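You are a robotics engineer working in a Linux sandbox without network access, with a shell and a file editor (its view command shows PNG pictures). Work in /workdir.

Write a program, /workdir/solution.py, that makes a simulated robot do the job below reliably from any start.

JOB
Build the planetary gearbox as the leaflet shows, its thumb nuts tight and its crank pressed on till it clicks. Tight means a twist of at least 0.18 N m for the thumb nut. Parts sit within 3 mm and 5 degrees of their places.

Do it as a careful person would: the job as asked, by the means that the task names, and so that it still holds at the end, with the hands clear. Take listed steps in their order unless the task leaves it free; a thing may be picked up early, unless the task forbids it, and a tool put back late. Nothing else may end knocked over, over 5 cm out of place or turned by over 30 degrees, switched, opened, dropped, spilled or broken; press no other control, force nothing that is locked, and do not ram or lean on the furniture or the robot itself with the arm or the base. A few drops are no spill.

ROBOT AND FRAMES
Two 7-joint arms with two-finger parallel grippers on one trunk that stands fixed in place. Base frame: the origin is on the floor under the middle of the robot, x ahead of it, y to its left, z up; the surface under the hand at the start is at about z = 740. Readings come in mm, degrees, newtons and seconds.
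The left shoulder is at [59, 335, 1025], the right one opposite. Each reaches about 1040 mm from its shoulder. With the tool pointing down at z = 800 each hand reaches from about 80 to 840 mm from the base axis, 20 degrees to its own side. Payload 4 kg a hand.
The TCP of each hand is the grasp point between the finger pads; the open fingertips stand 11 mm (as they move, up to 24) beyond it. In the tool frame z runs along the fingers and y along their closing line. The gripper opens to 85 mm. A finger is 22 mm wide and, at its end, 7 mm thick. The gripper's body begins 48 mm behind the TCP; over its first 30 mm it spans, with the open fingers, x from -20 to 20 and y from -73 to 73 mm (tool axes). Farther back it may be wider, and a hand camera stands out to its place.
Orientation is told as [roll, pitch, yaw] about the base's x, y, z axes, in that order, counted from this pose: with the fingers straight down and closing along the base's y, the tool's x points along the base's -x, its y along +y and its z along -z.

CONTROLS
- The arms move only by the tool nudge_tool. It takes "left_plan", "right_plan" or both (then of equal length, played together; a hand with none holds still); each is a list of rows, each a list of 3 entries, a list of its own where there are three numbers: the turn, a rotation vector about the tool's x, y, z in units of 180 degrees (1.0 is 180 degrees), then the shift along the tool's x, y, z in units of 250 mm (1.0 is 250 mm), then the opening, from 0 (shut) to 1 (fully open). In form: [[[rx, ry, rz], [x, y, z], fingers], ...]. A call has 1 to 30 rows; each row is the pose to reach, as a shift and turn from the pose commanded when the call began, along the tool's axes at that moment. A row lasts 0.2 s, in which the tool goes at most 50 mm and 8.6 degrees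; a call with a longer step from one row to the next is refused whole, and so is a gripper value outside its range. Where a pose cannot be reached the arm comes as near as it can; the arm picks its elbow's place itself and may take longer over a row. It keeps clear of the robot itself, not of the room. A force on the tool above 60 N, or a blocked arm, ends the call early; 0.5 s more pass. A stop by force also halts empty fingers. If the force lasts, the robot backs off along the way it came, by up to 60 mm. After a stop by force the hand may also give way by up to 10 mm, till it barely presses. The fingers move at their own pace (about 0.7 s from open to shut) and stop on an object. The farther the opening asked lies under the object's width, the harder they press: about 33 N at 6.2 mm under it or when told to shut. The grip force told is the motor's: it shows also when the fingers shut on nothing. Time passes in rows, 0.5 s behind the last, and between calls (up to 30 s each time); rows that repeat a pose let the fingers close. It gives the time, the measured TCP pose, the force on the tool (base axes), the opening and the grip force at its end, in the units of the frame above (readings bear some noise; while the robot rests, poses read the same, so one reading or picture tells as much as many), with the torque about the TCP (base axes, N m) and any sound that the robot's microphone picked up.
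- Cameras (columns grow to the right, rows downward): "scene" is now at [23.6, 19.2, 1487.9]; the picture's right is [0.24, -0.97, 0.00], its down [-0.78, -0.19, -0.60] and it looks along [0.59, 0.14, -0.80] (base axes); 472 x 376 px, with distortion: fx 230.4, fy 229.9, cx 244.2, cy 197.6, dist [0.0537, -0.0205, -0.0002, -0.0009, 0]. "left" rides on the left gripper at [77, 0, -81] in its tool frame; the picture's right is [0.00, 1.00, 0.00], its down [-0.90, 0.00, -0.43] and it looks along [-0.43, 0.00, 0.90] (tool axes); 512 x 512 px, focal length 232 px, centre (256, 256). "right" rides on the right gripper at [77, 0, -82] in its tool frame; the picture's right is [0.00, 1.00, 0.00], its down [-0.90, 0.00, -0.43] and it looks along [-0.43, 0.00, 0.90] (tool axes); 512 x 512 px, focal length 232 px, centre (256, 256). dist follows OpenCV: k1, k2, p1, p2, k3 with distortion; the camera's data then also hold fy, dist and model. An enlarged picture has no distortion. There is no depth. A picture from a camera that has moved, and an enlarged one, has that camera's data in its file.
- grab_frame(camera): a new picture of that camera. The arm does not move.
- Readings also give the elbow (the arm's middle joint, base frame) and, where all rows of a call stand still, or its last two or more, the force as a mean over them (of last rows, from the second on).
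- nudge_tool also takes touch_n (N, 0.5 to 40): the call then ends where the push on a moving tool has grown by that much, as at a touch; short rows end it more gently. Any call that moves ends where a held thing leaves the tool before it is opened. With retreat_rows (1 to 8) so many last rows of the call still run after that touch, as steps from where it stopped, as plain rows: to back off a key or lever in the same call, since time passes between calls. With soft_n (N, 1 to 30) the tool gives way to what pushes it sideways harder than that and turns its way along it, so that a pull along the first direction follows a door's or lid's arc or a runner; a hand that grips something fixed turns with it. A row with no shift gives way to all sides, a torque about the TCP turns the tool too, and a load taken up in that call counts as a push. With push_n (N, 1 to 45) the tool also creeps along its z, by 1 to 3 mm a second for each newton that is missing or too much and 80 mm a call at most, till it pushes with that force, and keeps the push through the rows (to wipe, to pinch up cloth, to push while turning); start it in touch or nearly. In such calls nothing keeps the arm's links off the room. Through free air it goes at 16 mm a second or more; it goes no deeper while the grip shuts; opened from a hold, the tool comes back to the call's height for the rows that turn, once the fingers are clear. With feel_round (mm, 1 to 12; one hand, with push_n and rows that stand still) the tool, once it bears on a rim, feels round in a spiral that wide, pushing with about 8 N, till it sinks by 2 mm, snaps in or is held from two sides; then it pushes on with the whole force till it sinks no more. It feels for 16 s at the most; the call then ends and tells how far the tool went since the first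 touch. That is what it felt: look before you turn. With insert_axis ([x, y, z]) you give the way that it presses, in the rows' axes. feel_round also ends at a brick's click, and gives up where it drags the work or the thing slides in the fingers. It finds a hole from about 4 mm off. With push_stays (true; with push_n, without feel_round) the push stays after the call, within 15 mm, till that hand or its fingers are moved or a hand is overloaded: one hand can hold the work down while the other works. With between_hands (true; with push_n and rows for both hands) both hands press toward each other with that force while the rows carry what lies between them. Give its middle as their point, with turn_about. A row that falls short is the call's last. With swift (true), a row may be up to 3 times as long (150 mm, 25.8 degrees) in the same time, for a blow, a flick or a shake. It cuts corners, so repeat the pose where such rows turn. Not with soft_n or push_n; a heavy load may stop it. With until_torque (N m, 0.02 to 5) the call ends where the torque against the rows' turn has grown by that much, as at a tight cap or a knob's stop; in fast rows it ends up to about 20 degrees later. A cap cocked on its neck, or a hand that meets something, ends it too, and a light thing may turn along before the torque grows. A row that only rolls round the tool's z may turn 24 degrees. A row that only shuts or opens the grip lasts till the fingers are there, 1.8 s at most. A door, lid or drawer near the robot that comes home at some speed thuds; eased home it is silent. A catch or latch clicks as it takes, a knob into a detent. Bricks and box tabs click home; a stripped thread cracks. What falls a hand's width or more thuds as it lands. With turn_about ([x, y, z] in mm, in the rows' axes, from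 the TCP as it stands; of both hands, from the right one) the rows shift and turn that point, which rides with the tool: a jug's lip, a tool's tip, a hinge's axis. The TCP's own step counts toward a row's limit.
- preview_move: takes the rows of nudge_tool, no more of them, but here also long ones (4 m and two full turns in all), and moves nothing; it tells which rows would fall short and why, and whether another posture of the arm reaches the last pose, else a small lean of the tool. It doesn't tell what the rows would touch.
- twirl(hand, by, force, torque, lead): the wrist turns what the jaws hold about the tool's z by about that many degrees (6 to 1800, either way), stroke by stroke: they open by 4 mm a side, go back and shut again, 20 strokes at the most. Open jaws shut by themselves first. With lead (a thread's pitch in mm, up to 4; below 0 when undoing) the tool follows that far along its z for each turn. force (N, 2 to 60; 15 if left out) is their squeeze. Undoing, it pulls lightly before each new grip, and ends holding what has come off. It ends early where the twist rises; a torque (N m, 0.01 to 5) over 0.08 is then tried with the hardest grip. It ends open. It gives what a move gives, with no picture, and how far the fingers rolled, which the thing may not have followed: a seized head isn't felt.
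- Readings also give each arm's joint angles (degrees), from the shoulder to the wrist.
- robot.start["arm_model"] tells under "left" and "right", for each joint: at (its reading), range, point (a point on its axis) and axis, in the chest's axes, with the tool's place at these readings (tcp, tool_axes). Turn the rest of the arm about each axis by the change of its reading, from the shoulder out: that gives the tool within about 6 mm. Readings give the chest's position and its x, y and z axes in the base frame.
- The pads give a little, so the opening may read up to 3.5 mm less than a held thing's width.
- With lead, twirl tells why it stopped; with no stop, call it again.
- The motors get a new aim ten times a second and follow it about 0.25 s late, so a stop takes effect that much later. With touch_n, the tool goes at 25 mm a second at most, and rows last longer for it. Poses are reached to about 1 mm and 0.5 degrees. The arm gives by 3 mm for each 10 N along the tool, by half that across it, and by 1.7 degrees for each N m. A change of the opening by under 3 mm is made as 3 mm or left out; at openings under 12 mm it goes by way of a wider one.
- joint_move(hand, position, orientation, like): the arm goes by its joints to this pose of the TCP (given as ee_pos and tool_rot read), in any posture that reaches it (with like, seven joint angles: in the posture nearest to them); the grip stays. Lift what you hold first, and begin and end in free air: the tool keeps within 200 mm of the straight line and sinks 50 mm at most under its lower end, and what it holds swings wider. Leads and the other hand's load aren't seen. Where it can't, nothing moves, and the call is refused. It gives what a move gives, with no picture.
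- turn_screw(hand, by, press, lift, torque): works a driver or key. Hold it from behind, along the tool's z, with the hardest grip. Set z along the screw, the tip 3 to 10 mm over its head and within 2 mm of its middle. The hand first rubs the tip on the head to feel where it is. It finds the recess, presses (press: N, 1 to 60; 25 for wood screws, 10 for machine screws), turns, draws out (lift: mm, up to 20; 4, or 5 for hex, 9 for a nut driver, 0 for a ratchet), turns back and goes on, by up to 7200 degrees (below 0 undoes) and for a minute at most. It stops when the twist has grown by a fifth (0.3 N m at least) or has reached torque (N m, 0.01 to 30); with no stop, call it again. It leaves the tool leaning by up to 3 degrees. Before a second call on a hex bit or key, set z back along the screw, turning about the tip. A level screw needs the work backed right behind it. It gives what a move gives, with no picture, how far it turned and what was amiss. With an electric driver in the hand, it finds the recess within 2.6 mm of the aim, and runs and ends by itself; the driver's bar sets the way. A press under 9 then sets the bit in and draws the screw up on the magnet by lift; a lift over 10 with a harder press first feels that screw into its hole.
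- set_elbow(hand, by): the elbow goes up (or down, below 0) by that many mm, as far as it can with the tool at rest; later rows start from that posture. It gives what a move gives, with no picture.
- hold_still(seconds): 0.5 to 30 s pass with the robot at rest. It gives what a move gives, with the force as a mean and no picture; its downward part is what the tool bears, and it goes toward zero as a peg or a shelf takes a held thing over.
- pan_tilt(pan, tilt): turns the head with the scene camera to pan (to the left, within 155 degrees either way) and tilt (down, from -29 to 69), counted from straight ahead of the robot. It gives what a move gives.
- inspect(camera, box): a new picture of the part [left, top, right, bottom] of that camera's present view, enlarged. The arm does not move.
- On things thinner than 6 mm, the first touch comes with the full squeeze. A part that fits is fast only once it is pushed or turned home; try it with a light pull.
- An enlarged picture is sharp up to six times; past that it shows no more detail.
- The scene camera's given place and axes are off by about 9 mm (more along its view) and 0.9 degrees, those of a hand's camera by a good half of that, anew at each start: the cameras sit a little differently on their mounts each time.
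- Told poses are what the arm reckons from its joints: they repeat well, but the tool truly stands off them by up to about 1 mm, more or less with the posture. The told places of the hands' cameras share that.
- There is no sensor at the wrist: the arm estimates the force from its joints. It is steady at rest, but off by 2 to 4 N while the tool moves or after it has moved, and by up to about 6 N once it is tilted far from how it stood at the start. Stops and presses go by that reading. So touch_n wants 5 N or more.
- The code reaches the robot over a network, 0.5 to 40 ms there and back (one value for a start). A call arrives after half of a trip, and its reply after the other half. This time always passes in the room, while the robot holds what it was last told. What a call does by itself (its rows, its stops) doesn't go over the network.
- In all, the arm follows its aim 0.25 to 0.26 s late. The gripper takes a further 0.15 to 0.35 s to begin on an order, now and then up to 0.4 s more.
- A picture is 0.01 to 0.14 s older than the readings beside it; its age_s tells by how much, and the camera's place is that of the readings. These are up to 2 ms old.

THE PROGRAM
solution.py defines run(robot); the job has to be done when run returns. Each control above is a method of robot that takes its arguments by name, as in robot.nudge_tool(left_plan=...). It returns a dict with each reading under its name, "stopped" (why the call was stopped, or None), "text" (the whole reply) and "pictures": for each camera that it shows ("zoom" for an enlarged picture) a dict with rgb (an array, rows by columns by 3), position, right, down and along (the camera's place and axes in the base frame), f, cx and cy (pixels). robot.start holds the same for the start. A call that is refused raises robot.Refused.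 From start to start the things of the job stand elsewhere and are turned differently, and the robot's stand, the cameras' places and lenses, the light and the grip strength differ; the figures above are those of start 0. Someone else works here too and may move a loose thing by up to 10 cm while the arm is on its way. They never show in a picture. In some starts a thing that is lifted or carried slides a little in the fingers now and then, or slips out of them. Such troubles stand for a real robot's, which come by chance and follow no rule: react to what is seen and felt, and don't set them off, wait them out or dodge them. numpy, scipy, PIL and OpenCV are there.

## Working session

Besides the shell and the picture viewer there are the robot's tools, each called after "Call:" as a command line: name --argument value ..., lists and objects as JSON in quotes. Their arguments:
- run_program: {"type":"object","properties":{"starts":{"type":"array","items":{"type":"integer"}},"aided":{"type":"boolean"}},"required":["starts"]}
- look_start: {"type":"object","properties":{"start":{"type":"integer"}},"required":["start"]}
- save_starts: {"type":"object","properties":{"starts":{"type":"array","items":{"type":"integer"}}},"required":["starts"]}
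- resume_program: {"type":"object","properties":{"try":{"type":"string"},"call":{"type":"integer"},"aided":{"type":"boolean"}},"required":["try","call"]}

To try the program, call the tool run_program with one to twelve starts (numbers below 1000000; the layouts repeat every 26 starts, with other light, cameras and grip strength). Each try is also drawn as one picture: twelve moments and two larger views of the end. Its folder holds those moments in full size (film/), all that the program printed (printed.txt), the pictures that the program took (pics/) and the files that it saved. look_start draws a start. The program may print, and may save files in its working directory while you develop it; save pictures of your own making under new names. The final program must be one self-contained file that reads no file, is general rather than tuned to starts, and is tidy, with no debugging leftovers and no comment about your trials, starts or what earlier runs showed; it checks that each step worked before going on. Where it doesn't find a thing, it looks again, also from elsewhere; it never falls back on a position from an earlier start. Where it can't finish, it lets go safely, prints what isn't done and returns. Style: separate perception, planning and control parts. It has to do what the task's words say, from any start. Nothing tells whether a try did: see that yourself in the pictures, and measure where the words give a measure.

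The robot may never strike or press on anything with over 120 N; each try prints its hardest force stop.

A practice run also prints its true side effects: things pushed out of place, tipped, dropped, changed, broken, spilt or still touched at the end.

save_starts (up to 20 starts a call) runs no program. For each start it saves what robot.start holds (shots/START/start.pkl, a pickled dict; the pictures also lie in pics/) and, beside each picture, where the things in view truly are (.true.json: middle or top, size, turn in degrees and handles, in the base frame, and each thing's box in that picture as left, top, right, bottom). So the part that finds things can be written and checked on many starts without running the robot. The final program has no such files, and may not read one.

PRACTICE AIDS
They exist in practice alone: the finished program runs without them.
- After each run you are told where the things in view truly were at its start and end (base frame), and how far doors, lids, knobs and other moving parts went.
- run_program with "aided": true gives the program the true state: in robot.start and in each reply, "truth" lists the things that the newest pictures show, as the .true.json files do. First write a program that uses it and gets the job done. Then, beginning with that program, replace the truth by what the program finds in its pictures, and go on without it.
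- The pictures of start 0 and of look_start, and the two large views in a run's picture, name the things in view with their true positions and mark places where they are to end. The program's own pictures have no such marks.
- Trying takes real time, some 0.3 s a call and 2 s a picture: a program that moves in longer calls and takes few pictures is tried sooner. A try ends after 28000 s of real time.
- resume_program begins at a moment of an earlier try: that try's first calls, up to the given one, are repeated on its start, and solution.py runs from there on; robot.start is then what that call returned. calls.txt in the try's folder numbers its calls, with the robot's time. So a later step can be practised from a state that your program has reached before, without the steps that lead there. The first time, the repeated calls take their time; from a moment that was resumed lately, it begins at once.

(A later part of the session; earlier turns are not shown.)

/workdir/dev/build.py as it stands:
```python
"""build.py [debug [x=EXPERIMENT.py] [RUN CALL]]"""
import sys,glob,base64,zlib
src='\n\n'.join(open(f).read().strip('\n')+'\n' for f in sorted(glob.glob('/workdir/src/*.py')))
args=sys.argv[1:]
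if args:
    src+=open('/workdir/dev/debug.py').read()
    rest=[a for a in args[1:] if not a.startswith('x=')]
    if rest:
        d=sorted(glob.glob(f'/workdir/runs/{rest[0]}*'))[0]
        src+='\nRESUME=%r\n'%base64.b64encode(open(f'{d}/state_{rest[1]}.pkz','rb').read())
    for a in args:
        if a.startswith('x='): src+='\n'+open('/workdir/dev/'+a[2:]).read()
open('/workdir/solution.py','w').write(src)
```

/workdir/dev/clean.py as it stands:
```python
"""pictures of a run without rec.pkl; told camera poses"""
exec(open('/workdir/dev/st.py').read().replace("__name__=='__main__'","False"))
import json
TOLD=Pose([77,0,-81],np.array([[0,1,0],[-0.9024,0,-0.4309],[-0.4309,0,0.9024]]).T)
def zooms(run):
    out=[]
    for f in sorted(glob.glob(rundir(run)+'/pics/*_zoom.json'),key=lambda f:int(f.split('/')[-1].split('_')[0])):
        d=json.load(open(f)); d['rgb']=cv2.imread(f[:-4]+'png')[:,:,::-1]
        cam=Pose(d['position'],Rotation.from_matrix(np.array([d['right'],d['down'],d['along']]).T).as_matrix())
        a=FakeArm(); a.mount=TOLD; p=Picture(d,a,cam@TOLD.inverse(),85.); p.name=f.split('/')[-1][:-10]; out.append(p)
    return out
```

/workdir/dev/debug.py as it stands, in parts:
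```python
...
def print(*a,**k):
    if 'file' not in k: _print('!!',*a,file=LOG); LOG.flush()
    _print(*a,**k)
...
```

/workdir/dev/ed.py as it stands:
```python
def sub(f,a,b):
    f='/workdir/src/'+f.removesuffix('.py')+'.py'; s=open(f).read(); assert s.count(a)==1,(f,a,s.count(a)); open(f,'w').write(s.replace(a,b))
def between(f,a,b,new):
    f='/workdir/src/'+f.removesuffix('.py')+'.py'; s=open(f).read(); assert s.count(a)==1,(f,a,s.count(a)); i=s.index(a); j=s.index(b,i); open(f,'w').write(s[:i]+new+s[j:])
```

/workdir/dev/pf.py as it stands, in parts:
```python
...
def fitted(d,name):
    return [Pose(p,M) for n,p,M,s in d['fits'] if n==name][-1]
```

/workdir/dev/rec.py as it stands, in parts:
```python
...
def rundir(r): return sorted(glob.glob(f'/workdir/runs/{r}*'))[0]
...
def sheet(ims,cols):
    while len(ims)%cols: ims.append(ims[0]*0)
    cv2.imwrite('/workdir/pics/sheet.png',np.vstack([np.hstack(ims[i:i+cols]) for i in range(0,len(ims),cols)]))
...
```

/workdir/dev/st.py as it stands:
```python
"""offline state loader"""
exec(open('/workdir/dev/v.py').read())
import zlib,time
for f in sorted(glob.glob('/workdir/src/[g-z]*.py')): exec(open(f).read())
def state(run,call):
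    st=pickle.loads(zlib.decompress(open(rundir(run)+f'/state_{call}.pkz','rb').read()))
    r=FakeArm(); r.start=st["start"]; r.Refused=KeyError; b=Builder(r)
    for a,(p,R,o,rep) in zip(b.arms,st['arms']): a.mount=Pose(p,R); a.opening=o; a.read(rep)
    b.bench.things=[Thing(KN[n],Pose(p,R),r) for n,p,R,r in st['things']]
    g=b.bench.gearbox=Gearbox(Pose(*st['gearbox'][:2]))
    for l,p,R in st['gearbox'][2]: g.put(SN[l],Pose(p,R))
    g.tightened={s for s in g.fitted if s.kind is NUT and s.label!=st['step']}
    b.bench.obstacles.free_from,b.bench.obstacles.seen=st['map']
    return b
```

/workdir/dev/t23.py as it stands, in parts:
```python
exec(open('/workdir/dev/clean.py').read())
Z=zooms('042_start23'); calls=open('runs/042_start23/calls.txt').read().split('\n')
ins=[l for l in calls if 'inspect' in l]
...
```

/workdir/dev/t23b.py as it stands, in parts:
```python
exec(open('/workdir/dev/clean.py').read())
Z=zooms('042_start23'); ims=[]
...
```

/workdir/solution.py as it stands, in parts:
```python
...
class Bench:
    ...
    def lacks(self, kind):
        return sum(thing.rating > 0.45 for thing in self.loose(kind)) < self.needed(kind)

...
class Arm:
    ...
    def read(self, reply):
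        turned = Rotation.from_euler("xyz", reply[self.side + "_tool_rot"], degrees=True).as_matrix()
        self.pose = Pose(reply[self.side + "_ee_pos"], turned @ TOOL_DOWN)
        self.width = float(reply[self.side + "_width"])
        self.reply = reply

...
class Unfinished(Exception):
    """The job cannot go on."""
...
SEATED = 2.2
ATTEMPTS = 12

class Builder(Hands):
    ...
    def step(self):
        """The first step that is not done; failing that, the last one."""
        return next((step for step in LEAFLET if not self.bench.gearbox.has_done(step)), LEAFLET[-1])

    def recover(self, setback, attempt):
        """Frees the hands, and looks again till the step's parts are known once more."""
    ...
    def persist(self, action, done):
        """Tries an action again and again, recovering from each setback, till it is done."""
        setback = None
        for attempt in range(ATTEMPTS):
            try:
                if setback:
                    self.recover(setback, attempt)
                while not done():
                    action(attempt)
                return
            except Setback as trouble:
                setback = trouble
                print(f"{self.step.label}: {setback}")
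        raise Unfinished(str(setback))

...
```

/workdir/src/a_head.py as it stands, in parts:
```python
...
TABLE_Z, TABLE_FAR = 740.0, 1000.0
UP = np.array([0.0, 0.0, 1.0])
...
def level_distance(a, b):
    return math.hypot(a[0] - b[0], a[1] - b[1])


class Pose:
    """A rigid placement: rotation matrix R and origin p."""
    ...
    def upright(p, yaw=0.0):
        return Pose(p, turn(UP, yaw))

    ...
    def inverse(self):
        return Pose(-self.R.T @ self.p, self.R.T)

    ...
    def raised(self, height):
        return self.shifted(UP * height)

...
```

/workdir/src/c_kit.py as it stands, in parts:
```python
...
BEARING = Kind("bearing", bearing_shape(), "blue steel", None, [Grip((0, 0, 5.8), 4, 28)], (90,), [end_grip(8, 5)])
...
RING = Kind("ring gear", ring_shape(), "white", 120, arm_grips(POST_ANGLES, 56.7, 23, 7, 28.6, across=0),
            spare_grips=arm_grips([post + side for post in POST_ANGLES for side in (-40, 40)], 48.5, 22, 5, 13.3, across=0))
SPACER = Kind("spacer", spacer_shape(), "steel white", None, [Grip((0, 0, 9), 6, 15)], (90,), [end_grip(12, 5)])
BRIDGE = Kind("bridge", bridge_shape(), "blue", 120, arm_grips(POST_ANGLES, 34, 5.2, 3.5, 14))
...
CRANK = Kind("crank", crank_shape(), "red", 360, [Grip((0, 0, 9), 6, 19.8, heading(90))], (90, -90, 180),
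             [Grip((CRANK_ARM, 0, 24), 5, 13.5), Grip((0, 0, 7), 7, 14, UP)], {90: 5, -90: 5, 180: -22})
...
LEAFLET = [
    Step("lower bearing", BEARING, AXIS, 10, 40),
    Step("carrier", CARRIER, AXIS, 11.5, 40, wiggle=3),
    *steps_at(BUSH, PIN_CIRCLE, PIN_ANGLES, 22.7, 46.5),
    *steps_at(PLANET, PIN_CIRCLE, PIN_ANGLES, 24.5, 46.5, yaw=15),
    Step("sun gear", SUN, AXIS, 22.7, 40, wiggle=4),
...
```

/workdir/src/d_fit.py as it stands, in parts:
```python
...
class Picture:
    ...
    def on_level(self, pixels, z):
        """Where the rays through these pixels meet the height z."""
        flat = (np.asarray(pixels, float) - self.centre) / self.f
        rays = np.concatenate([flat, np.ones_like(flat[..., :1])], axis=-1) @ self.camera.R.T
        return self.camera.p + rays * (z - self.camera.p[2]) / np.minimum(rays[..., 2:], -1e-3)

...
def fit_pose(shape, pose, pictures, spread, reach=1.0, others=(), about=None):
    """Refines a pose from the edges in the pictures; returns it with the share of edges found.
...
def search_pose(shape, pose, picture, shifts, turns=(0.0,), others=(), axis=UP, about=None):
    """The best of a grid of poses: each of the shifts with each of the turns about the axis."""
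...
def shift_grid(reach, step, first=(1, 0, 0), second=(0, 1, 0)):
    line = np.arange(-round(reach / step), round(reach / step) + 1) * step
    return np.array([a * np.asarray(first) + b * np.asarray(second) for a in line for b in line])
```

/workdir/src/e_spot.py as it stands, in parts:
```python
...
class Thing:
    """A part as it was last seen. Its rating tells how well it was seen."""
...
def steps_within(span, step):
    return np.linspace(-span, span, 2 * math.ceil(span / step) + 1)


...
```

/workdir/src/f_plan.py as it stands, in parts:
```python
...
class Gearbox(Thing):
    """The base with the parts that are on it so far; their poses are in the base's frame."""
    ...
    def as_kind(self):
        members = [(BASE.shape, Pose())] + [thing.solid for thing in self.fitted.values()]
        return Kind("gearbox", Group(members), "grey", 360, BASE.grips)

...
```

```bash
cd /workdir && stat -c '%n %y' runs/042_*/film runs/042_*/pics runs/042_*/solution.py runs/038_*/film runs/038_start13/solution.py runs/040_*/film runs/040_start39/solution.py | cut -c1-62; nproc; cp solution.py /tmp/solution_043.py
```

```text
runs/042_start20/film 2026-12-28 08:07:16.111200492 +0000
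runs/042_start21/film 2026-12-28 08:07:25.935200397 +0000
runs/042_start22/film 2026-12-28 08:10:08.575198816 +0000
runs/042_start23/film 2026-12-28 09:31:06.423151592 +0000
runs/042_start24/film 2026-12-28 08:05:16.607201654 +0000
runs/042_start25/film 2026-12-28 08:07:00.295200646 +0000
runs/042_start20/pics 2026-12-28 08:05:54.609884732 +0000
runs/042_start21/pics 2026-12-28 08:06:00.903201223 +0000
runs/042_start22/pics 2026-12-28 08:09:04.937125671 +0000
runs/042_start23/pics 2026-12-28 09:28:48.339645405 +0000
runs/042_start24/pics 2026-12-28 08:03:56.377557246 +0000
runs/042_start25/pics 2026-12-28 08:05:39.948318452 +0000
runs/042_start20/solution.py 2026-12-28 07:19:49.752006238 +00
runs/042_start21/solution.py 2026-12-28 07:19:50.532502714 +00
runs/042_start22/solution.py 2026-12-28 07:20:04.952536692 +00
runs/042_start23/solution.py 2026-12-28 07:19:49.662693650 +00
runs/042_start24/solution.py 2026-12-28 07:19:42.380976018 +00
runs/042_start25/solution.py 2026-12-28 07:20:18.251421764 +00
runs/038_start13/film 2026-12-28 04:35:41.623323897 +0000
runs/038_start14/film 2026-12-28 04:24:54.453989251 +0000
runs/038_start15/film 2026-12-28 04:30:14.015327082 +0000
runs/038_start16/film 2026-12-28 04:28:10.787328280 +0000
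runs/038_start17/film 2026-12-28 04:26:37.871329183 +0000
runs/038_start18/film 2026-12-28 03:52:23.031349159 +0000
runs/038_start19/film 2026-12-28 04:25:48.715329661 +0000
runs/038_start13/solution.py 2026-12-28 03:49:28.119198586 +00
runs/040_start39/film 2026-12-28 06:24:30.323260431 +0000
runs/040_start40/film 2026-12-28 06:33:40.887255079 +0000
runs/040_start41/film 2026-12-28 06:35:20.631254109 +0000
runs/040_start42/film 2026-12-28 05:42:52.991284708 +0000
runs/040_start43/film 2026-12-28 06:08:45.607269614 +0000
runs/040_start45/film 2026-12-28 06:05:27.211271543 +0000
runs/040_start39/solution.py 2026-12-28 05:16:44.024395835 +00
2
```

```bash
cd /workdir && python3 - <<'EOF'
exec(open('dev/ed.py').read())
sub('h_job','ATTEMPTS = 12','ATTEMPTS, VAIN_SEARCHES = 12, 5')
sub('h_job','''        setback = None
        for attempt in range(ATTEMPTS):
            try:
                if setback:
                    self.recover(setback, attempt)
''','''        setback, vain_searches = None, 0
        for attempt in range(ATTEMPTS):
            try:
                if setback:
                    self.recover(setback, attempt)
                    vain_searches = vain_searches + 1 if self.bench.lacks(self.step.kind) else 0
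                if vain_searches == VAIN_SEARCHES:
                    raise Unfinished(f"a {self.step.kind.name} is nowhere to be found")
''')
EOF
python3 dev/build.py && python3 -c "import solution" && awk 'length>124' solution.py | wc -l && cp solution.py /tmp/solution_043.py && grep -n "def persist" -A20 solution.py
```

```text
0
2523:    def persist(self, action, done):
2524-        """Tries an action again and again, recovering from each setback, till it is done."""
2525-        setback, vain_searches = None, 0
2526-        for attempt in range(ATTEMPTS):
2527-            try:
2528-                if setback:
2529-                    self.recover(setback, attempt)
2530-                    vain_searches = vain_searches + 1 if self.bench.lacks(self.step.kind) else 0
2531-                if vain_searches == VAIN_SEARCHES:
2532-                    raise Unfinished(f"a {self.step.kind.name} is nowhere to be found")
2533-                while not done():
2534-                    action(attempt)
2535-                return
2536-            except Setback as trouble:
2537-                setback = trouble
2538-                print(f"{self.step.label}: {setback}")
2539-        raise Unfinished(str(setback))
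2540-
2541-    def build(self):
2542-        self.survey()
2543-        for step in LEAFLET:
```

Call:
run_program --starts '[49,62,65,66,70,73,79,82,85,90]'

```text
start 49: the program ran to its end; ended at 1990 s after 726 calls; force stops 0; side effects: none; picture: runs/043_start49/film.png
truly, at the start (base frame, mm): gearbox base middle [599.0, 90.0, 772.0], turned -90.0 degrees; large bearing middle [418.0, 71.0, 744.0], turned 16.0 degrees; large bearing middle [494.0, 68.0, 744.0], turned 1.0 degrees; planet carrier middle [572.0, 479.0, 758.0], turned -28.0 degrees; brass bush middle [582.0, -207.0, 751.0], turned 11.0 degrees; planet gear middle [463.0, -28.0, 750.0], turned -109.0 degrees; brass bush middle [537.0, 215.0, 751.0], turned -49.0 degrees; planet gear middle [689.0, -208.0, 750.0], turned -123.0 degrees; brass bush middle [747.0, 22.0, 751.0], turned -116.0 degrees; planet gear middle [594.0, -77.0, 750.0], turned -75.0 degrees; sun gear middle [691.0, -101.0, 764.0], turned -129.0 degrees; ring gear middle [391.0, 240.0, 754.0], turned 179.0 degrees; spacer middle [686.0, -154.0, 746.0], turned -19.0 degrees; spacer middle [367.0, 11.0, 746.0], turned 41.0 degrees; spacer middle [735.0, 129.0, 746.0], turned -171.0 degrees; top bridge middle [728.0, 293.0, 744.0], turned -73.0 degrees
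truly, at the end (base frame, mm): gearbox base middle [598.0, 90.0, 772.0], turned -92.0 degrees; large bearing middle [590.0, 90.0, 754.0], turned 29.0 degrees; large bearing middle [590.0, 90.0, 797.0], turned -3.0 degrees; planet carrier middle [583.0, 91.0, 769.0], turned -93.0 degrees; brass bush middle [606.0, 115.0, 774.0], turned 84.0 degrees; planet gear middle [604.0, 64.0, 775.0], turned -107.0 degrees; brass bush middle [604.0, 64.0, 774.0], turned -67.0 degrees; planet gear middle [560.0, 91.0, 775.0], turned -47.0 degrees; brass bush middle [560.0, 91.0, 774.0], turned 140.0 degrees; planet gear middle [606.0, 115.0, 776.0], turned -17.0 degrees; sun gear middle [589.0, 90.0, 787.0], turned -92.0 degrees; ring gear middle [586.0, 83.0, 763.0], turned 148.0 degrees; spacer middle [557.0, 38.0, 783.0], turned 9.0 degrees; spacer middle [651.0, 88.0, 783.0], turned 74.0 degrees; spacer middle [561.0, 144.0, 783.0], turned -173.0 degrees; top bridge middle [605.0, 90.0, 793.0], turned -92.0 degrees
bush 3: the bush slipped out of the fingers
spacer 1: the spacer slipped out of the fingers
crank: the crank has slid in the fingers
The gearbox is built.

start 62: the program ran to its end; ended at 2333 s after 867 calls; force stops 0; side effects: none; picture: runs/043_start62/film.png
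truly, at the start (base frame, mm): gearbox base middle [457.0, 54.0, 772.0], turned -174.0 degrees; large bearing middle [376.0, -132.0, 744.0], turned -100.0 degrees; large bearing middle [708.0, -227.0, 744.0], turned -90.0 degrees; planet carrier middle [774.0, 391.0, 758.0], turned 56.0 degrees; brass bush middle [664.0, -120.0, 751.0], turned 69.0 degrees; planet gear middle [628.0, -202.0, 750.0], turned -13.0 degrees; brass bush middle [635.0, 60.0, 751.0], turned -129.0 degrees; planet gear middle [548.0, -162.0, 750.0], turned 128.0 degrees; brass bush middle [676.0, 58.0, 751.0], turned 98.0 degrees; planet gear middle [621.0, -47.0, 750.0], turned 136.0 degrees; sun gear middle [915.0, -219.0, 764.0], turned -29.0 degrees; ring gear middle [491.0, 278.0, 754.0], turned 46.0 degrees; spacer middle [655.0, -287.0, 746.0], turned -106.0 degrees; spacer middle [794.0, -219.0, 746.0], turned -60.0 degrees; spacer middle [553.0, -224.0, 746.0], turned 157.0 degrees; top bridge middle [688.0, 183.0, 744.0], turned -68.0 degrees
truly, at the end (base frame, mm): gearbox base middle [455.0, 53.0, 772.0], turned 179.0 degrees; large bearing middle [455.0, 61.0, 754.0], turned -81.0 degrees; large bearing middle [455.0, 61.0, 797.0], turned -44.0 degrees; planet carrier middle [448.0, 58.0, 769.0], turned -61.0 degrees; brass bush middle [456.0, 91.0, 774.0], turned 116.0 degrees; planet gear middle [455.0, 91.0, 775.0], turned -16.0 degrees; brass bush middle [429.0, 47.0, 774.0], turned -132.0 degrees; planet gear middle [481.0, 46.0, 775.0], turned 135.0 degrees; brass bush middle [481.0, 46.0, 774.0], turned 78.0 degrees; planet gear middle [429.0, 46.0, 775.0], turned 165.0 degrees; sun gear middle [455.0, 61.0, 787.0], turned 0.0 degrees; ring gear middle [449.0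, 65.0, 763.0], turned 59.0 degrees; spacer middle [509.0, 91.0, 783.0], turned -32.0 degrees; spacer middle [402.0, 93.0, 783.0], turned 52.0 degrees; spacer middle [455.0, -1.0, 783.0], turned -128.0 degrees; top bridge middle [469.0, 69.0, 793.0], turned -61.0 degrees
carrier: the carrier slipped out of the fingers
carrier: the carrier has slid in the fingers
planet gear 3: the fingers missed the planet gear
spacer 3: the spacer slipped out of the fingers
thumb nut 3: the thumb nut slipped out of the fingers
thumb nut 3: the thumb nut lies the other way round
The gearbox is built.

start 65: the program ran to its end; ended at 1824 s after 648 calls; force stops 0; side effects: none; picture: runs/043_start65/film.png
truly, at the start (base frame, mm): gearbox base middle [631.0, 155.0, 772.0], turned -89.0 degrees; large bearing middle [754.0, 218.0, 744.0], turned -103.0 degrees; large bearing middle [752.0, 100.0, 744.0], turned -140.0 degrees; planet carrier middle [579.0, 520.0, 758.0], turned 112.0 degrees; brass bush middle [472.0, 112.0, 751.0], turned -59.0 degrees; planet gear middle [496.0, -162.0, 750.0], turned 111.0 degrees; brass bush middle [593.0, -117.0, 751.0], turned -43.0 degrees; planet gear middle [624.0, -187.0, 750.0], turned -128.0 degrees; brass bush middle [418.0, 163.0, 751.0], turned 104.0 degrees; planet gear middle [640.0, -302.0, 750.0], turned 38.0 degrees; sun gear middle [392.0, -14.0, 764.0], turned -119.0 degrees; ring gear middle [556.0, 325.0, 754.0], turned 77.0 degrees; spacer middle [609.0, -44.0, 746.0], turned -3.0 degrees; spacer middle [524.0, 14.0, 746.0], turned 6.0 degrees; spacer middle [552.0, -79.0, 746.0], turned -6.0 degrees; top bridge middle [738.0, 330.0, 744.0], turned -73.0 degrees
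truly, at the end (base frame, mm): gearbox base middle [630.0, 156.0, 772.0], turned -90.0 degrees; large bearing middle [622.0, 156.0, 754.0], turned -90.0 degrees; large bearing middle [623.0, 157.0, 797.0], turned 174.0 degrees; planet carrier middle [626.0, 149.0, 769.0], turned 30.0 degrees; brass bush middle [637.0, 182.0, 774.0], turned -28.0 degrees; planet gear middle [637.0, 130.0, 775.0], turned 105.0 degrees; brass bush middle [593.0, 156.0, 774.0], turned -23.0 degrees; planet gear middle [638.0, 182.0, 775.0], turned -46.0 degrees; brass bush middle [637.0, 130.0, 774.0], turned 105.0 degrees; planet gear middle [593.0, 157.0, 775.0], turned 105.0 degrees; sun gear middle [622.0, 157.0, 787.0], turned -90.0 degrees; ring gear middle [619.0, 149.0, 763.0], turned 150.0 degrees; spacer middle [591.0, 103.0, 783.0], turned 12.0 degrees; spacer middle [684.0, 156.0, 783.0], turned 20.0 degrees; spacer middle [592.0, 210.0, 783.0], turned 9.0 degrees; top bridge middle [638.0, 157.0, 793.0], turned -90.0 degrees
thumb nut 3: the thumb nut slipped out of the fingers
The gearbox is built.

start 66: the program ran to its end; ended at 1936 s after 697 calls; force stops 0; side effects: none; picture: runs/043_start66/film.png
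truly, at the start (base frame, mm): gearbox base middle [614.0, 102.0, 772.0], turned -90.0 degrees; large bearing middle [420.0, 104.0, 744.0], turned 100.0 degrees; large bearing middle [543.0, -73.0, 744.0], turned -8.0 degrees; planet carrier middle [617.0, 480.0, 758.0], turned 158.0 degrees; brass bush middle [776.0, -92.0, 751.0], turned -75.0 degrees; planet gear middle [460.0, 48.0, 750.0], turned -30.0 degrees; brass bush middle [409.0, -170.0, 751.0], turned 105.0 degrees; planet gear middle [352.0, -124.0, 750.0], turned -136.0 degrees; brass bush middle [749.0, -220.0, 751.0], turned -163.0 degrees; planet gear middle [660.0, -131.0, 750.0], turned -58.0 degrees; sun gear middle [748.0, 26.0, 764.0], turned 100.0 degrees; ring gear middle [527.0, 298.0, 754.0], turned 174.0 degrees; spacer middle [750.0, -28.0, 746.0], turned -100.0 degrees; spacer middle [562.0, -33.0, 746.0], turned 178.0 degrees; spacer middle [490.0, -90.0, 746.0], turned -132.0 degrees; top bridge middle [731.0, 291.0, 744.0], turned -82.0 degrees
truly, at the end (base frame, mm): gearbox base middle [615.0, 101.0, 772.0], turned -90.0 degrees; large bearing middle [608.0, 101.0, 797.0], turned 115.0 degrees; large bearing middle [608.0, 101.0, 754.0], turned 37.0 degrees; planet carrier middle [612.0, 107.0, 769.0], turned 149.0 degrees; brass bush middle [623.0, 127.0, 774.0], turned 1.0 degrees; planet gear middle [622.0, 75.0, 775.0], turned -14.0 degrees; brass bush middle [622.0, 75.0, 774.0], turned 135.0 degrees; planet gear middle [623.0, 127.0, 775.0], turned -45.0 degrees; brass bush middle [578.0, 101.0, 774.0], turned -113.0 degrees; planet gear middle [578.0, 101.0, 775.0], turned -13.0 degrees; sun gear middle [608.0, 102.0, 787.0], turned 89.0 degrees; ring gear middle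 [604.0, 94.0, 763.0], turned 150.0 degrees; spacer middle [577.0, 48.0, 783.0], turned -55.0 degrees; spacer middle [576.0, 155.0, 783.0], turned -152.0 degrees; spacer middle [669.0, 101.0, 783.0], turned -117.0 degrees; top bridge middle [623.0, 101.0, 793.0], turned -90.0 degrees
bush 3: the fingers missed the bush
The gearbox is built.

start 70: the program ran to its end; ended at 2090 s after 763 calls; force stops 0; side effects: none; picture: runs/043_start70/film.png
truly, at the start (base frame, mm): gearbox base middle [592.0, 175.0, 772.0], turned -91.0 degrees; large bearing middle [458.0, 127.0, 744.0], turned 167.0 degrees; large bearing middle [645.0, 0.0, 744.0], turned 21.0 degrees; planet carrier middle [710.0, 387.0, 758.0], turned -92.0 degrees; brass bush middle [715.0, -234.0, 751.0], turned 108.0 degrees; planet gear middle [871.0, -148.0, 750.0], turned -146.0 degrees; brass bush middle [599.0, -140.0, 751.0], turned -81.0 degrees; planet gear middle [506.0, -113.0, 750.0], turned 96.0 degrees; brass bush middle [614.0, 50.0, 751.0], turned 125.0 degrees; planet gear middle [345.0, -122.0, 750.0], turned 26.0 degrees; sun gear middle [717.0, -39.0, 764.0], turned 115.0 degrees; ring gear middle [427.0, 373.0, 754.0], turned -55.0 degrees; spacer middle [787.0, -155.0, 746.0], turned 135.0 degrees; spacer middle [434.0, -159.0, 746.0], turned -59.0 degrees; spacer middle [679.0, 49.0, 746.0], turned -3.0 degrees; top bridge middle [747.0, 229.0, 744.0], turned 96.0 degrees
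truly, at the end (base frame, mm): gearbox base middle [594.0, 176.0, 772.0], turned -92.0 degrees; large bearing middle [586.0, 177.0, 754.0], turned 179.0 degrees; large bearing middle [586.0, 177.0, 797.0], turned 32.0 degrees; planet carrier middle [579.0, 177.0, 769.0], turned -90.0 degrees; brass bush middle [556.0, 177.0, 774.0], turned -120.0 degrees; planet gear middle [556.0, 177.0, 775.0], turned -47.0 degrees; brass bush middle [601.0, 202.0, 774.0], turned -18.0 degrees; planet gear middle [601.0, 202.0, 775.0], turned -168.0 degrees; brass bush middle [601.0, 151.0, 774.0], turned 124.0 degrees; planet gear middle [600.0, 150.0, 775.0], turned 43.0 degrees; sun gear middle [586.0, 176.0, 787.0], turned 89.0 degrees; ring gear middle [594.0, 176.0, 763.0], turned -92.0 degrees; spacer middle [647.0, 175.0, 783.0], turned -66.0 degrees; spacer middle [556.0, 231.0, 783.0], turned 10.0 degrees; top bridge middle [578.0, 191.0, 793.0], turned 28.0 degrees; thumb nut middle [648.0, 175.0, 804.0], turned -38.0 degrees
bush 2: the fingers missed the bush
spacer 1: the spacer slipped out of the fingers
bridge: the bridge has slid in the fingers
bridge: the bridge slipped out of the fingers
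The gearbox is built.

start 73: the program ran to its end; ended at 2133 s after 727 calls; force stops 0; side effects: none; picture: runs/043_start73/film.png
truly, at the start (base frame, mm): gearbox base middle [647.0, 148.0, 772.0], turned -1.0 degrees; large bearing middle [548.0, -46.0, 744.0], turned 89.0 degrees; large bearing middle [700.0, -46.0, 744.0], turned 146.0 degrees; planet carrier middle [573.0, 489.0, 758.0], turned -63.0 degrees; brass bush middle [600.0, 46.0, 751.0], turned -66.0 degrees; planet gear middle [478.0, 53.0, 750.0], turned 143.0 degrees; brass bush middle [761.0, 112.0, 751.0], turned -47.0 degrees; planet gear middle [483.0, -23.0, 750.0], turned 140.0 degrees; brass bush middle [870.0, -115.0, 751.0], turned 117.0 degrees; planet gear middle [461.0, 141.0, 750.0], turned 58.0 degrees; sun gear middle [787.0, 182.0, 764.0], turned -8.0 degrees; ring gear middle [537.0, 348.0, 754.0], turned -95.0 degrees; spacer middle [588.0, -232.0, 746.0], turned 3.0 degrees; spacer middle [365.0, 2.0, 746.0], turned -114.0 degrees; spacer middle [665.0, -150.0, 746.0], turned -91.0 degrees; top bridge middle [709.0, 350.0, 744.0], turned -83.0 degrees
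truly, at the end (base frame, mm): gearbox base middle [646.0, 147.0, 772.0], turned -2.0 degrees; large bearing middle [646.0, 139.0, 754.0], turned 102.0 degrees; large bearing middle [646.0, 139.0, 797.0], turned -168.0 degrees; planet carrier middle [639.0, 143.0, 769.0], turned -120.0 degrees; brass bush middle [672.0, 154.0, 774.0], turned -37.0 degrees; planet gear middle [620.0, 155.0, 775.0], turned 159.0 degrees; brass bush middle [620.0, 154.0, 774.0], turned -1.0 degrees; planet gear middle [646.0, 110.0, 775.0], turned 100.0 degrees; brass bush middle [646.0, 110.0, 774.0], turned 81.0 degrees; planet gear middle [672.0, 154.0, 775.0], turned 100.0 degrees; sun gear middle [646.0, 139.0, 787.0], turned 4.0 degrees; ring gear middle [653.0, 135.0, 763.0], turned -122.0 degrees; spacer middle [592.0, 110.0, 783.0], turned 35.0 degrees; spacer middle [648.0, 202.0, 783.0], turned -71.0 degrees; spacer middle [699.0, 107.0, 783.0], turned -97.0 degrees; top bridge middle [659.0, 131.0, 793.0], turned -122.0 degrees
spacer 3: the spacer slipped out of the fingers
The gearbox is built.

start 79: the program ran to its end; ended at 2210 s after 819 calls; force stops 0; side effects: none; picture: runs/043_start79/film.png
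truly, at the start (base frame, mm): gearbox base middle [477.0, 76.0, 772.0], turned -4.0 degrees; large bearing middle [645.0, 114.0, 744.0], turned 158.0 degrees; planet carrier middle [649.0, 415.0, 758.0], turned -3.0 degrees; brass bush middle [369.0, -237.0, 751.0], turned 5.0 degrees; planet gear middle [782.0, -165.0, 750.0], turned -6.0 degrees; brass bush middle [615.0, 165.0, 751.0], turned 165.0 degrees; planet gear middle [669.0, -296.0, 750.0], turned -87.0 degrees; brass bush middle [611.0, 65.0, 751.0], turned -54.0 degrees; planet gear middle [557.0, -221.0, 750.0], turned 28.0 degrees; sun gear middle [698.0, -129.0, 764.0], turned 104.0 degrees; ring gear middle [567.0, 277.0, 754.0], turned -73.0 degrees; spacer middle [487.0, -70.0, 746.0], turned 41.0 degrees; spacer middle [614.0, -159.0, 746.0], turned 116.0 degrees; spacer middle [743.0, 131.0, 746.0], turned 88.0 degrees; top bridge middle [726.0, 273.0, 744.0], turned -83.0 degrees; thumb nut middle [625.0, 3.0, 747.0], turned -143.0 degrees
truly, at the end (base frame, mm): gearbox base middle [477.0, 78.0, 772.0], turned -7.0 degrees; large bearing middle [476.0, 70.0, 754.0], turned 152.0 degrees; large bearing middle [476.0, 70.0, 797.0], turned -129.0 degrees; planet carrier middle [475.0, 63.0, 769.0], turned -8.0 degrees; brass bush middle [472.0, 40.0, 774.0], turned 43.0 degrees; planet gear middle [472.0, 40.0, 775.0], turned -21.0 degrees; brass bush middle [503.0, 81.0, 774.0], turned 153.0 degrees; planet gear middle [452.0, 88.0, 775.0], turned -21.0 degrees; brass bush middle [452.0, 88.0, 774.0], turned -70.0 degrees; planet gear middle [503.0, 81.0, 775.0], turned 130.0 degrees; sun gear middle [476.0, 70.0, 787.0], turned 172.0 degrees; ring gear middle [482.0, 65.0, 763.0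], turned -127.0 degrees; spacer middle [483.0, 131.0, 783.0], turned 48.0 degrees; spacer middle [525.0, 33.0, 783.0], turned 170.0 degrees; spacer middle [419.0, 46.0, 783.0], turned 68.0 degrees; top bridge middle [478.0, 85.0, 793.0], turned -7.0 degrees
carrier: the carrier is not where it was
sun gear: the sun gear slipped out of the fingers
ring gear: the ring gear slipped out of the fingers
ring gear: the ring gear does not go onto its seat
The gearbox is built.

start 82: the program ran to its end; ended at 1947 s after 730 calls; force stops 0; side effects: none; picture: runs/043_start82/film.png
truly, at the start (base frame, mm): gearbox base middle [582.0, 195.0, 772.0], turned 83.0 degrees; large bearing middle [650.0, -65.0, 744.0], turned 35.0 degrees; large bearing middle [568.0, -45.0, 744.0], turned 57.0 degrees; planet carrier middle [640.0, 539.0, 758.0], turned -75.0 degrees; brass bush middle [567.0, 13.0, 751.0], turned -83.0 degrees; planet gear middle [749.0, 155.0, 750.0], turned -123.0 degrees; brass bush middle [781.0, 225.0, 751.0], turned 156.0 degrees; planet gear middle [638.0, -142.0, 750.0], turned 172.0 degrees; brass bush middle [943.0, -84.0, 751.0], turned 135.0 degrees; planet gear middle [704.0, 25.0, 750.0], turned 33.0 degrees; sun gear middle [829.0, -91.0, 764.0], turned 138.0 degrees; ring gear middle [495.0, 404.0, 754.0], turned 76.0 degrees; spacer middle [621.0, -18.0, 746.0], turned -131.0 degrees; spacer middle [509.0, -42.0, 746.0], turned 162.0 degrees; spacer middle [440.0, 7.0, 746.0], turned 89.0 degrees; top bridge middle [707.0, 387.0, 744.0], turned -179.0 degrees
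truly, at the end (base frame, mm): gearbox base middle [583.0, 197.0, 772.0], turned 83.0 degrees; large bearing middle [591.0, 196.0, 797.0], turned 57.0 degrees; large bearing middle [591.0, 196.0, 754.0], turned 80.0 degrees; planet carrier middle [586.0, 190.0, 769.0], turned -37.0 degrees; brass bush middle [579.0, 224.0, 774.0], turned -60.0 degrees; planet gear middle [579.0, 224.0, 775.0], turned -172.0 degrees; brass bush middle [573.0, 172.0, 774.0], turned 165.0 degrees; planet gear middle [620.0, 192.0, 775.0], turned -142.0 degrees; brass bush middle [621.0, 192.0, 774.0], turned -133.0 degrees; planet gear middle [573.0, 172.0, 775.0], turned 128.0 degrees; sun gear middle [590.0, 196.0, 787.0], turned -98.0 degrees; ring gear middle [583.0, 197.0, 763.0], turned 83.0 degrees; spacer middle [628.0, 245.0, 783.0], turned -109.0 degrees; spacer middle [615.0, 139.0, 783.0], turned -176.0 degrees; spacer middle [529.0, 204.0, 783.0], turned 141.0 degrees; top bridge middle [575.0, 198.0, 793.0], turned 83.0 degrees
carrier: the carrier slipped out of the fingers
bush 2: the fingers met something at the bush
bush 3: there is no way to take the bush
The gearbox is built.

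start 85: the program ran to its end; ended at 1992 s after 744 calls; force stops 0; side effects: none; picture: runs/043_start85/film.png
truly, at the start (base frame, mm): gearbox base middle [421.0, 189.0, 772.0], turned -162.0 degrees; large bearing middle [604.0, 84.0, 744.0], turned 178.0 degrees; large bearing middle [704.0, -186.0, 744.0], turned -129.0 degrees; planet carrier middle [736.0, 176.0, 758.0], turned 16.0 degrees; brass bush middle [546.0, -24.0, 751.0], turned 138.0 degrees; planet gear middle [329.0, -251.0, 750.0], turned 33.0 degrees; brass bush middle [366.0, -188.0, 751.0], turned 0.0 degrees; planet gear middle [520.0, -156.0, 750.0], turned 153.0 degrees; brass bush middle [537.0, 24.0, 751.0], turned -179.0 degrees; planet gear middle [769.0, 57.0, 750.0], turned -39.0 degrees; sun gear middle [689.0, -4.0, 764.0], turned 30.0 degrees; ring gear middle [457.0, 371.0, 754.0], turned -172.0 degrees; spacer middle [773.0, -141.0, 746.0], turned 157.0 degrees; spacer middle [624.0, 37.0, 746.0], turned -37.0 degrees; spacer middle [538.0, -263.0, 746.0], turned -23.0 degrees; top bridge middle [730.0, 398.0, 744.0], turned 114.0 degrees
truly, at the end (base frame, mm): gearbox base middle [419.0, 189.0, 772.0], turned -166.0 degrees; large bearing middle [417.0, 197.0, 754.0], turned 177.0 degrees; large bearing middle [417.0, 196.0, 797.0], turned -84.0 degrees; planet carrier middle [411.0, 191.0, 769.0], turned -47.0 degrees; brass bush middle [445.0, 188.0, 774.0], turned 150.0 degrees; planet gear middle [445.0, 188.0, 775.0], turned 151.0 degrees; brass bush middle [410.0, 226.0, 774.0], turned 43.0 degrees; planet gear middle [395.0, 176.0, 775.0], turned -151.0 degrees; brass bush middle [395.0, 176.0, 774.0], turned -151.0 degrees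; planet gear middle [409.0, 226.0, 775.0], turned -60.0 degrees; sun gear middle [417.0, 196.0, 787.0], turned 74.0 degrees; ring gear middle [419.0, 189.0, 763.0], turned -166.0 degrees; spacer middle [357.0, 213.0, 783.0], turned -158.0 degrees; spacer middle [432.0, 136.0, 783.0], turned -53.0 degrees; spacer middle [461.0, 240.0, 783.0], turned 7.0 degrees; top bridge middle [402.0, 200.0, 793.0], turned 75.0 degrees
carrier: the carrier is not where it was
The gearbox is built.

start 90: the program ran to its end; ended at 1896 s after 685 calls; force stops 0; side effects: none; picture: runs/043_start90/film.png
truly, at the start (base frame, mm): gearbox base middle [612.0, 225.0, 772.0], turned 87.0 degrees; large bearing middle [324.0, -114.0, 744.0], turned -145.0 degrees; large bearing middle [718.0, -40.0, 744.0], turned -93.0 degrees; planet carrier middle [450.0, 449.0, 758.0], turned 107.0 degrees; brass bush middle [547.0, -89.0, 751.0], turned 152.0 degrees; planet gear middle [588.0, -190.0, 750.0], turned -46.0 degrees; brass bush middle [476.0, -88.0, 751.0], turned -129.0 degrees; planet gear middle [654.0, 52.0, 750.0], turned -105.0 degrees; brass bush middle [731.0, 257.0, 751.0], turned 88.0 degrees; planet gear middle [385.0, 74.0, 750.0], turned -159.0 degrees; sun gear middle [515.0, -12.0, 764.0], turned 95.0 degrees; ring gear middle [411.0, 285.0, 754.0], turned 139.0 degrees; spacer middle [382.0, -34.0, 746.0], turned -93.0 degrees; spacer middle [494.0, -179.0, 746.0], turned 173.0 degrees; spacer middle [426.0, 7.0, 746.0], turned -47.0 degrees; top bridge middle [647.0, 413.0, 744.0], turned -23.0 degrees
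truly, at the end (base frame, mm): gearbox base middle [612.0, 225.0, 772.0], turned 86.0 degrees; large bearing middle [620.0, 224.0, 797.0], turned -35.0 degrees; planet carrier middle [628.0, 224.0, 769.0], turned 87.0 degrees; brass bush middle [604.0, 199.0, 774.0], turned -166.0 degrees; planet gear middle [650.0, 223.0, 775.0], turned 11.0 degrees; brass bush middle [607.0, 251.0, 774.0], turned -85.0 degrees; planet gear middle [604.0, 199.0, 775.0], turned -49.0 degrees; brass bush middle [650.0, 223.0, 774.0], turned 39.0 degrees; planet gear middle [607.0, 251.0, 775.0], turned -169.0 degrees; sun gear middle [621.0, 224.0, 787.0], turned 87.0 degrees; ring gear middle [612.0, 225.0, 763.0], turned 86.0 degrees; spacer middle [559.0, 229.0, 783.0], turned -52.0 degrees; spacer middle [655.0, 276.0, 783.0], turned -116.0 degrees; spacer middle [647.0, 169.0, 783.0], turned -20.0 degrees; top bridge middle [629.0, 237.0, 793.0], turned -34.0 degrees; thumb nut middle [558.0, 228.0, 804.0], turned -88.0 degrees
lower bearing: the fingers missed the bearing
lower bearing: the bearing slipped out of the fingers
The gearbox is built.
```

```bash
cd /workdir; cat > dev/t_end.py <<'EOF'
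exec(open('/workdir/dev/clean.py').read())
ims=[]; ends=[]
for s in (49,62,65,66,70,73,79,82,85,90):
    run=f'043_start{s}'; f=sorted(glob.glob(rundir(run)+'/pics/*_zoom.png'),key=lambda f:int(f.split('/')[-1].split('_')[0]))
    im=cv2.resize(cv2.imread(f[-3]),(380,380),interpolation=cv2.INTER_AREA); cv2.putText(im,str(s),(4,16),0,.6,(0,255,255),1); ims.append(im)
    film=cv2.imread(rundir(run)+'/film.png'); ends.append(cv2.resize(film[600:1000,68:572],(380,301),interpolation=cv2.INTER_AREA))
    calls=open(rundir(run)+'/calls.txt').read().split('\n'); print(s,'twirls',sum('twirl' in l for l in calls))
sheet(ims,5); cv2.imwrite('pics/ends.png',np.vstack([np.hstack(ends[:5]),np.hstack(ends[5:])]))
EOF
timeout 200 python3 dev/t_end.py; cmp solution.py runs/043_start49/solution.py && echo same
```

```text
49 twirls 9
62 twirls 10
65 twirls 9
66 twirls 9
70 twirls 9
73 twirls 9
79 twirls 9
82 twirls 9
85 twirls 9
90 twirls 9
same
```

View /workdir/pics/sheet.png

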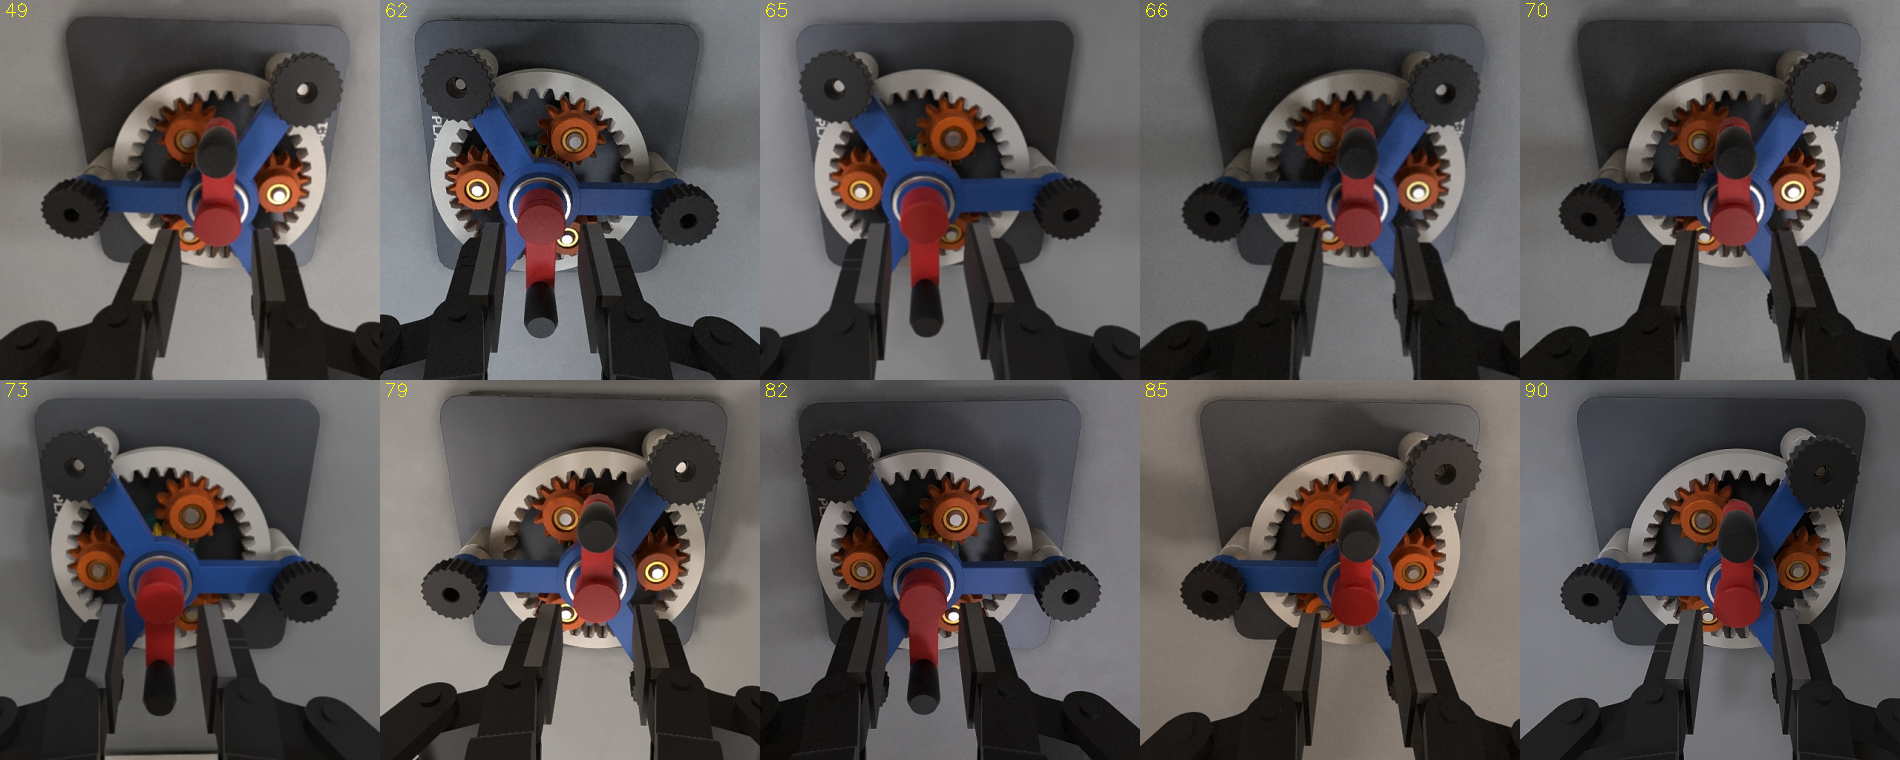

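View /workdir/pics/ends.png

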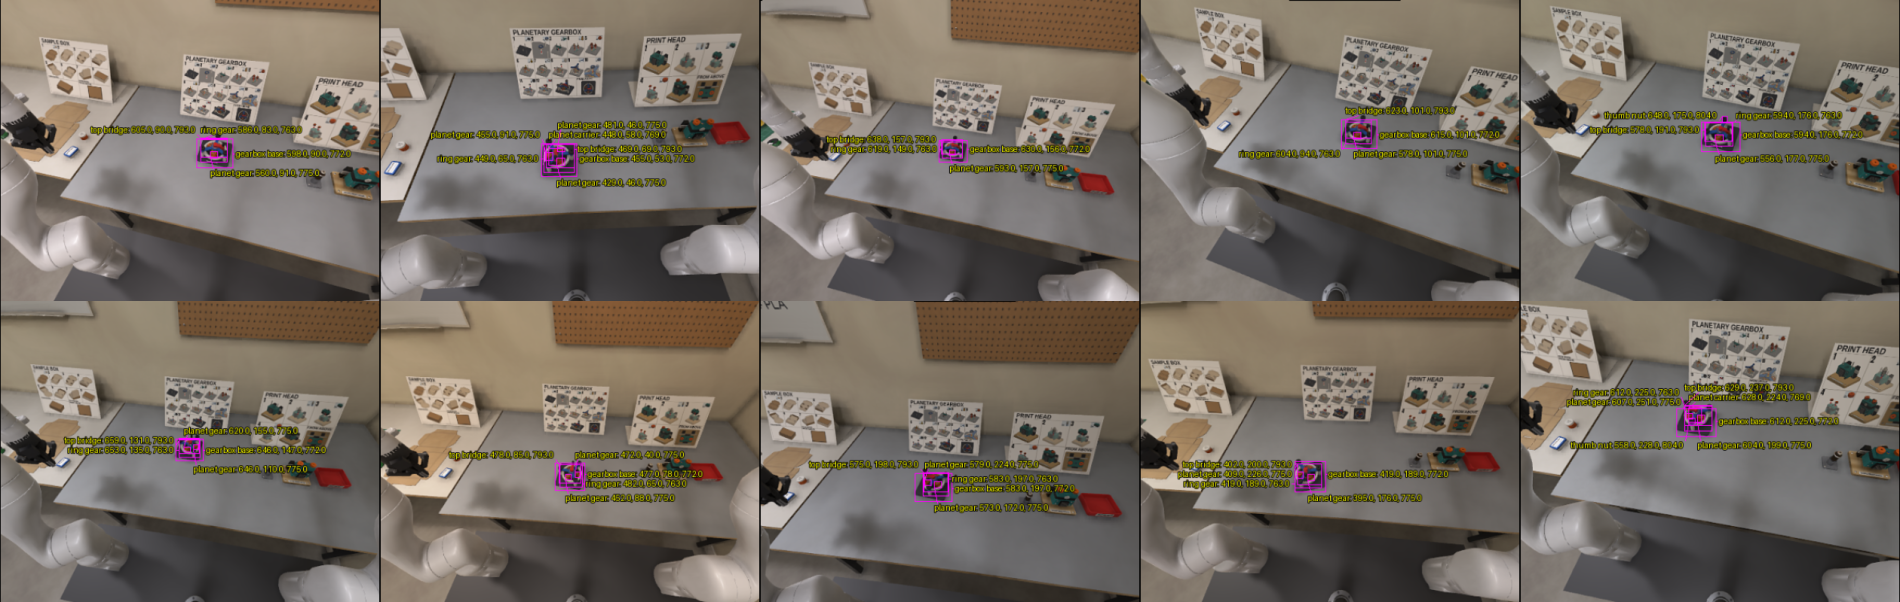

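```bash
cd /workdir && cat > dev/t_end2.py <<'EOF'
exec(open('/workdir/dev/clean.py').read())
END={49:(590,90,-92),62:(455,61,179),65:(622,156,-90),66:(608,101,-90),70:(586,177,-92),73:(646,139,-2),79:(476,70,-7),82:(591,196,83),85:(417,197,-166),90:(620,224,86)}
ims=[]
for s in map(int,sys.argv[1:]):
    Z=zooms(f'043_start{s}')[-9:]; x,y,yaw=END[s]; out=[]; nuts={}
    for k,p in enumerate(Z):
        if p.f>900 or level_distance(p.on_level([256,256],TABLE_Z+40),(x,y))>60: continue
        p.opening=27. if k>=4 else 40.
        g=Gearbox(Pose.upright((x,y,TABLE_Z),yaw))
        for st in LEAFLET:
            if st.kind in (RING,SPACER,BRIDGE,BEARING): g.fitted[st]=Thing(st.kind,st.seat)
        g.kind=g.as_kind(); best=(None,0)
        for dz in (0,-6,6,-12,12):
            q,_=search_pose(g.kind.shape,g.pose.raised(dz),p,shift_grid(20,1.5),[0])
            q=fit_pose(g.kind.shape,q,[p],(3,3,8,.7,.7,2),2.5,about=UP*40); q=fit_pose(g.kind.shape,q[0],[p],(1,1,3,.5,.5,1),1,about=UP*40)
            best=max(best,q,key=lambda f:f[1])
        b=best[0]
        if best[1]<0.42: continue
        for st in LEAFLET[-4:]:
            if st.kind is CRANK and k<6: continue
            seat=b@st.seat; q,_=search_pose(st.kind.shape,seat,p,np.arange(-3,9,.3)[:,None]*UP,steps_within(7.5,1.5),[(g.kind.shape,b)])
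            q,sup=fit_pose(st.kind.shape,q,[p],(.2,.2,1,.5,.5,3),.8,[(g.kind.shape,b)]); r=b.inverse()@q
            if st.kind is CRANK: out.append(f'crank z{r.p[2]:.1f} yaw{r.yaw:.1f} s{sup:.2f}')
            elif sup>nuts.get(st.label,(0,0))[1]: nuts[st.label]=(round(float(r.p[2]),1),round(sup,2))
    print(s,[nuts.get(st.label) for st in LEAFLET[-4:-1]],out,flush=True)
EOF
(OMP_NUM_THREADS=1 timeout 400 python3 -u dev/t_end2.py 73 49 62 65 66 > /tmp/e1.txt 2>&1 &  OMP_NUM_THREADS=1 timeout 400 python3 -u dev/t_end2.py 70 79 82 85 90 > /tmp/e2.txt 2>&1; wait); cat /tmp/e1.txt /tmp/e2.txt
```

```text
73 [(56.9, 0.81), (57.4, 0.82), (57.9, 0.77)] ['crank z63.5 yaw0.1 s0.85', 'crank z63.0 yaw0.1 s0.79', 'crank z63.5 yaw0.3 s0.80']
49 [(56.4, 0.87), (56.5, 0.79), (56.8, 0.84)] ['crank z63.6 yaw-0.0 s0.78', 'crank z62.9 yaw0.3 s0.72', 'crank z64.2 yaw-0.3 s0.85']
62 [(57.7, 0.86), (56.8, 0.87), (56.7, 0.67)] ['crank z63.3 yaw0.6 s0.94', 'crank z62.9 yaw0.7 s0.84', 'crank z63.4 yaw-0.3 s0.94']
65 [(57.2, 0.81), (57.1, 0.83), (57.0, 0.58)] ['crank z63.4 yaw0.2 s0.83', 'crank z62.7 yaw0.3 s0.75', 'crank z63.2 yaw-0.9 s0.81']
66 [(57.3, 0.79), (61.9, 0.88), (56.7, 0.81)] ['crank z63.8 yaw-0.0 s0.77', 'crank z62.9 yaw-0.0 s0.73', 'crank z63.6 yaw-0.9 s0.81']
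70 [(57.1, 0.87), (57.6, 0.8), (54.4, 0.85)] ['crank z62.4 yaw0.8 s0.83', 'crank z60.9 yaw0.6 s0.70', 'crank z63.9 yaw-0.2 s0.88']
79 [(56.8, 0.85), (57.3, 0.86), (57.4, 0.93)] ['crank z63.1 yaw0.4 s0.79', 'crank z63.8 yaw0.6 s0.89']
82 [(56.2, 0.84), (56.5, 0.87), (57.2, 0.81)] ['crank z63.4 yaw0.2 s0.93', 'crank z63.0 yaw0.0 s0.84', 'crank z63.1 yaw0.1 s0.91']
85 [(57.8, 0.88), (56.8, 0.82), (56.9, 0.85)] ['crank z63.3 yaw-0.3 s0.88', 'crank z63.4 yaw-1.3 s0.91']
90 [(56.6, 0.86), (57.2, 0.82), (56.7, 0.87)] ['crank z63.4 yaw0.0 s0.85', 'crank z63.3 yaw0.9 s0.94']
```

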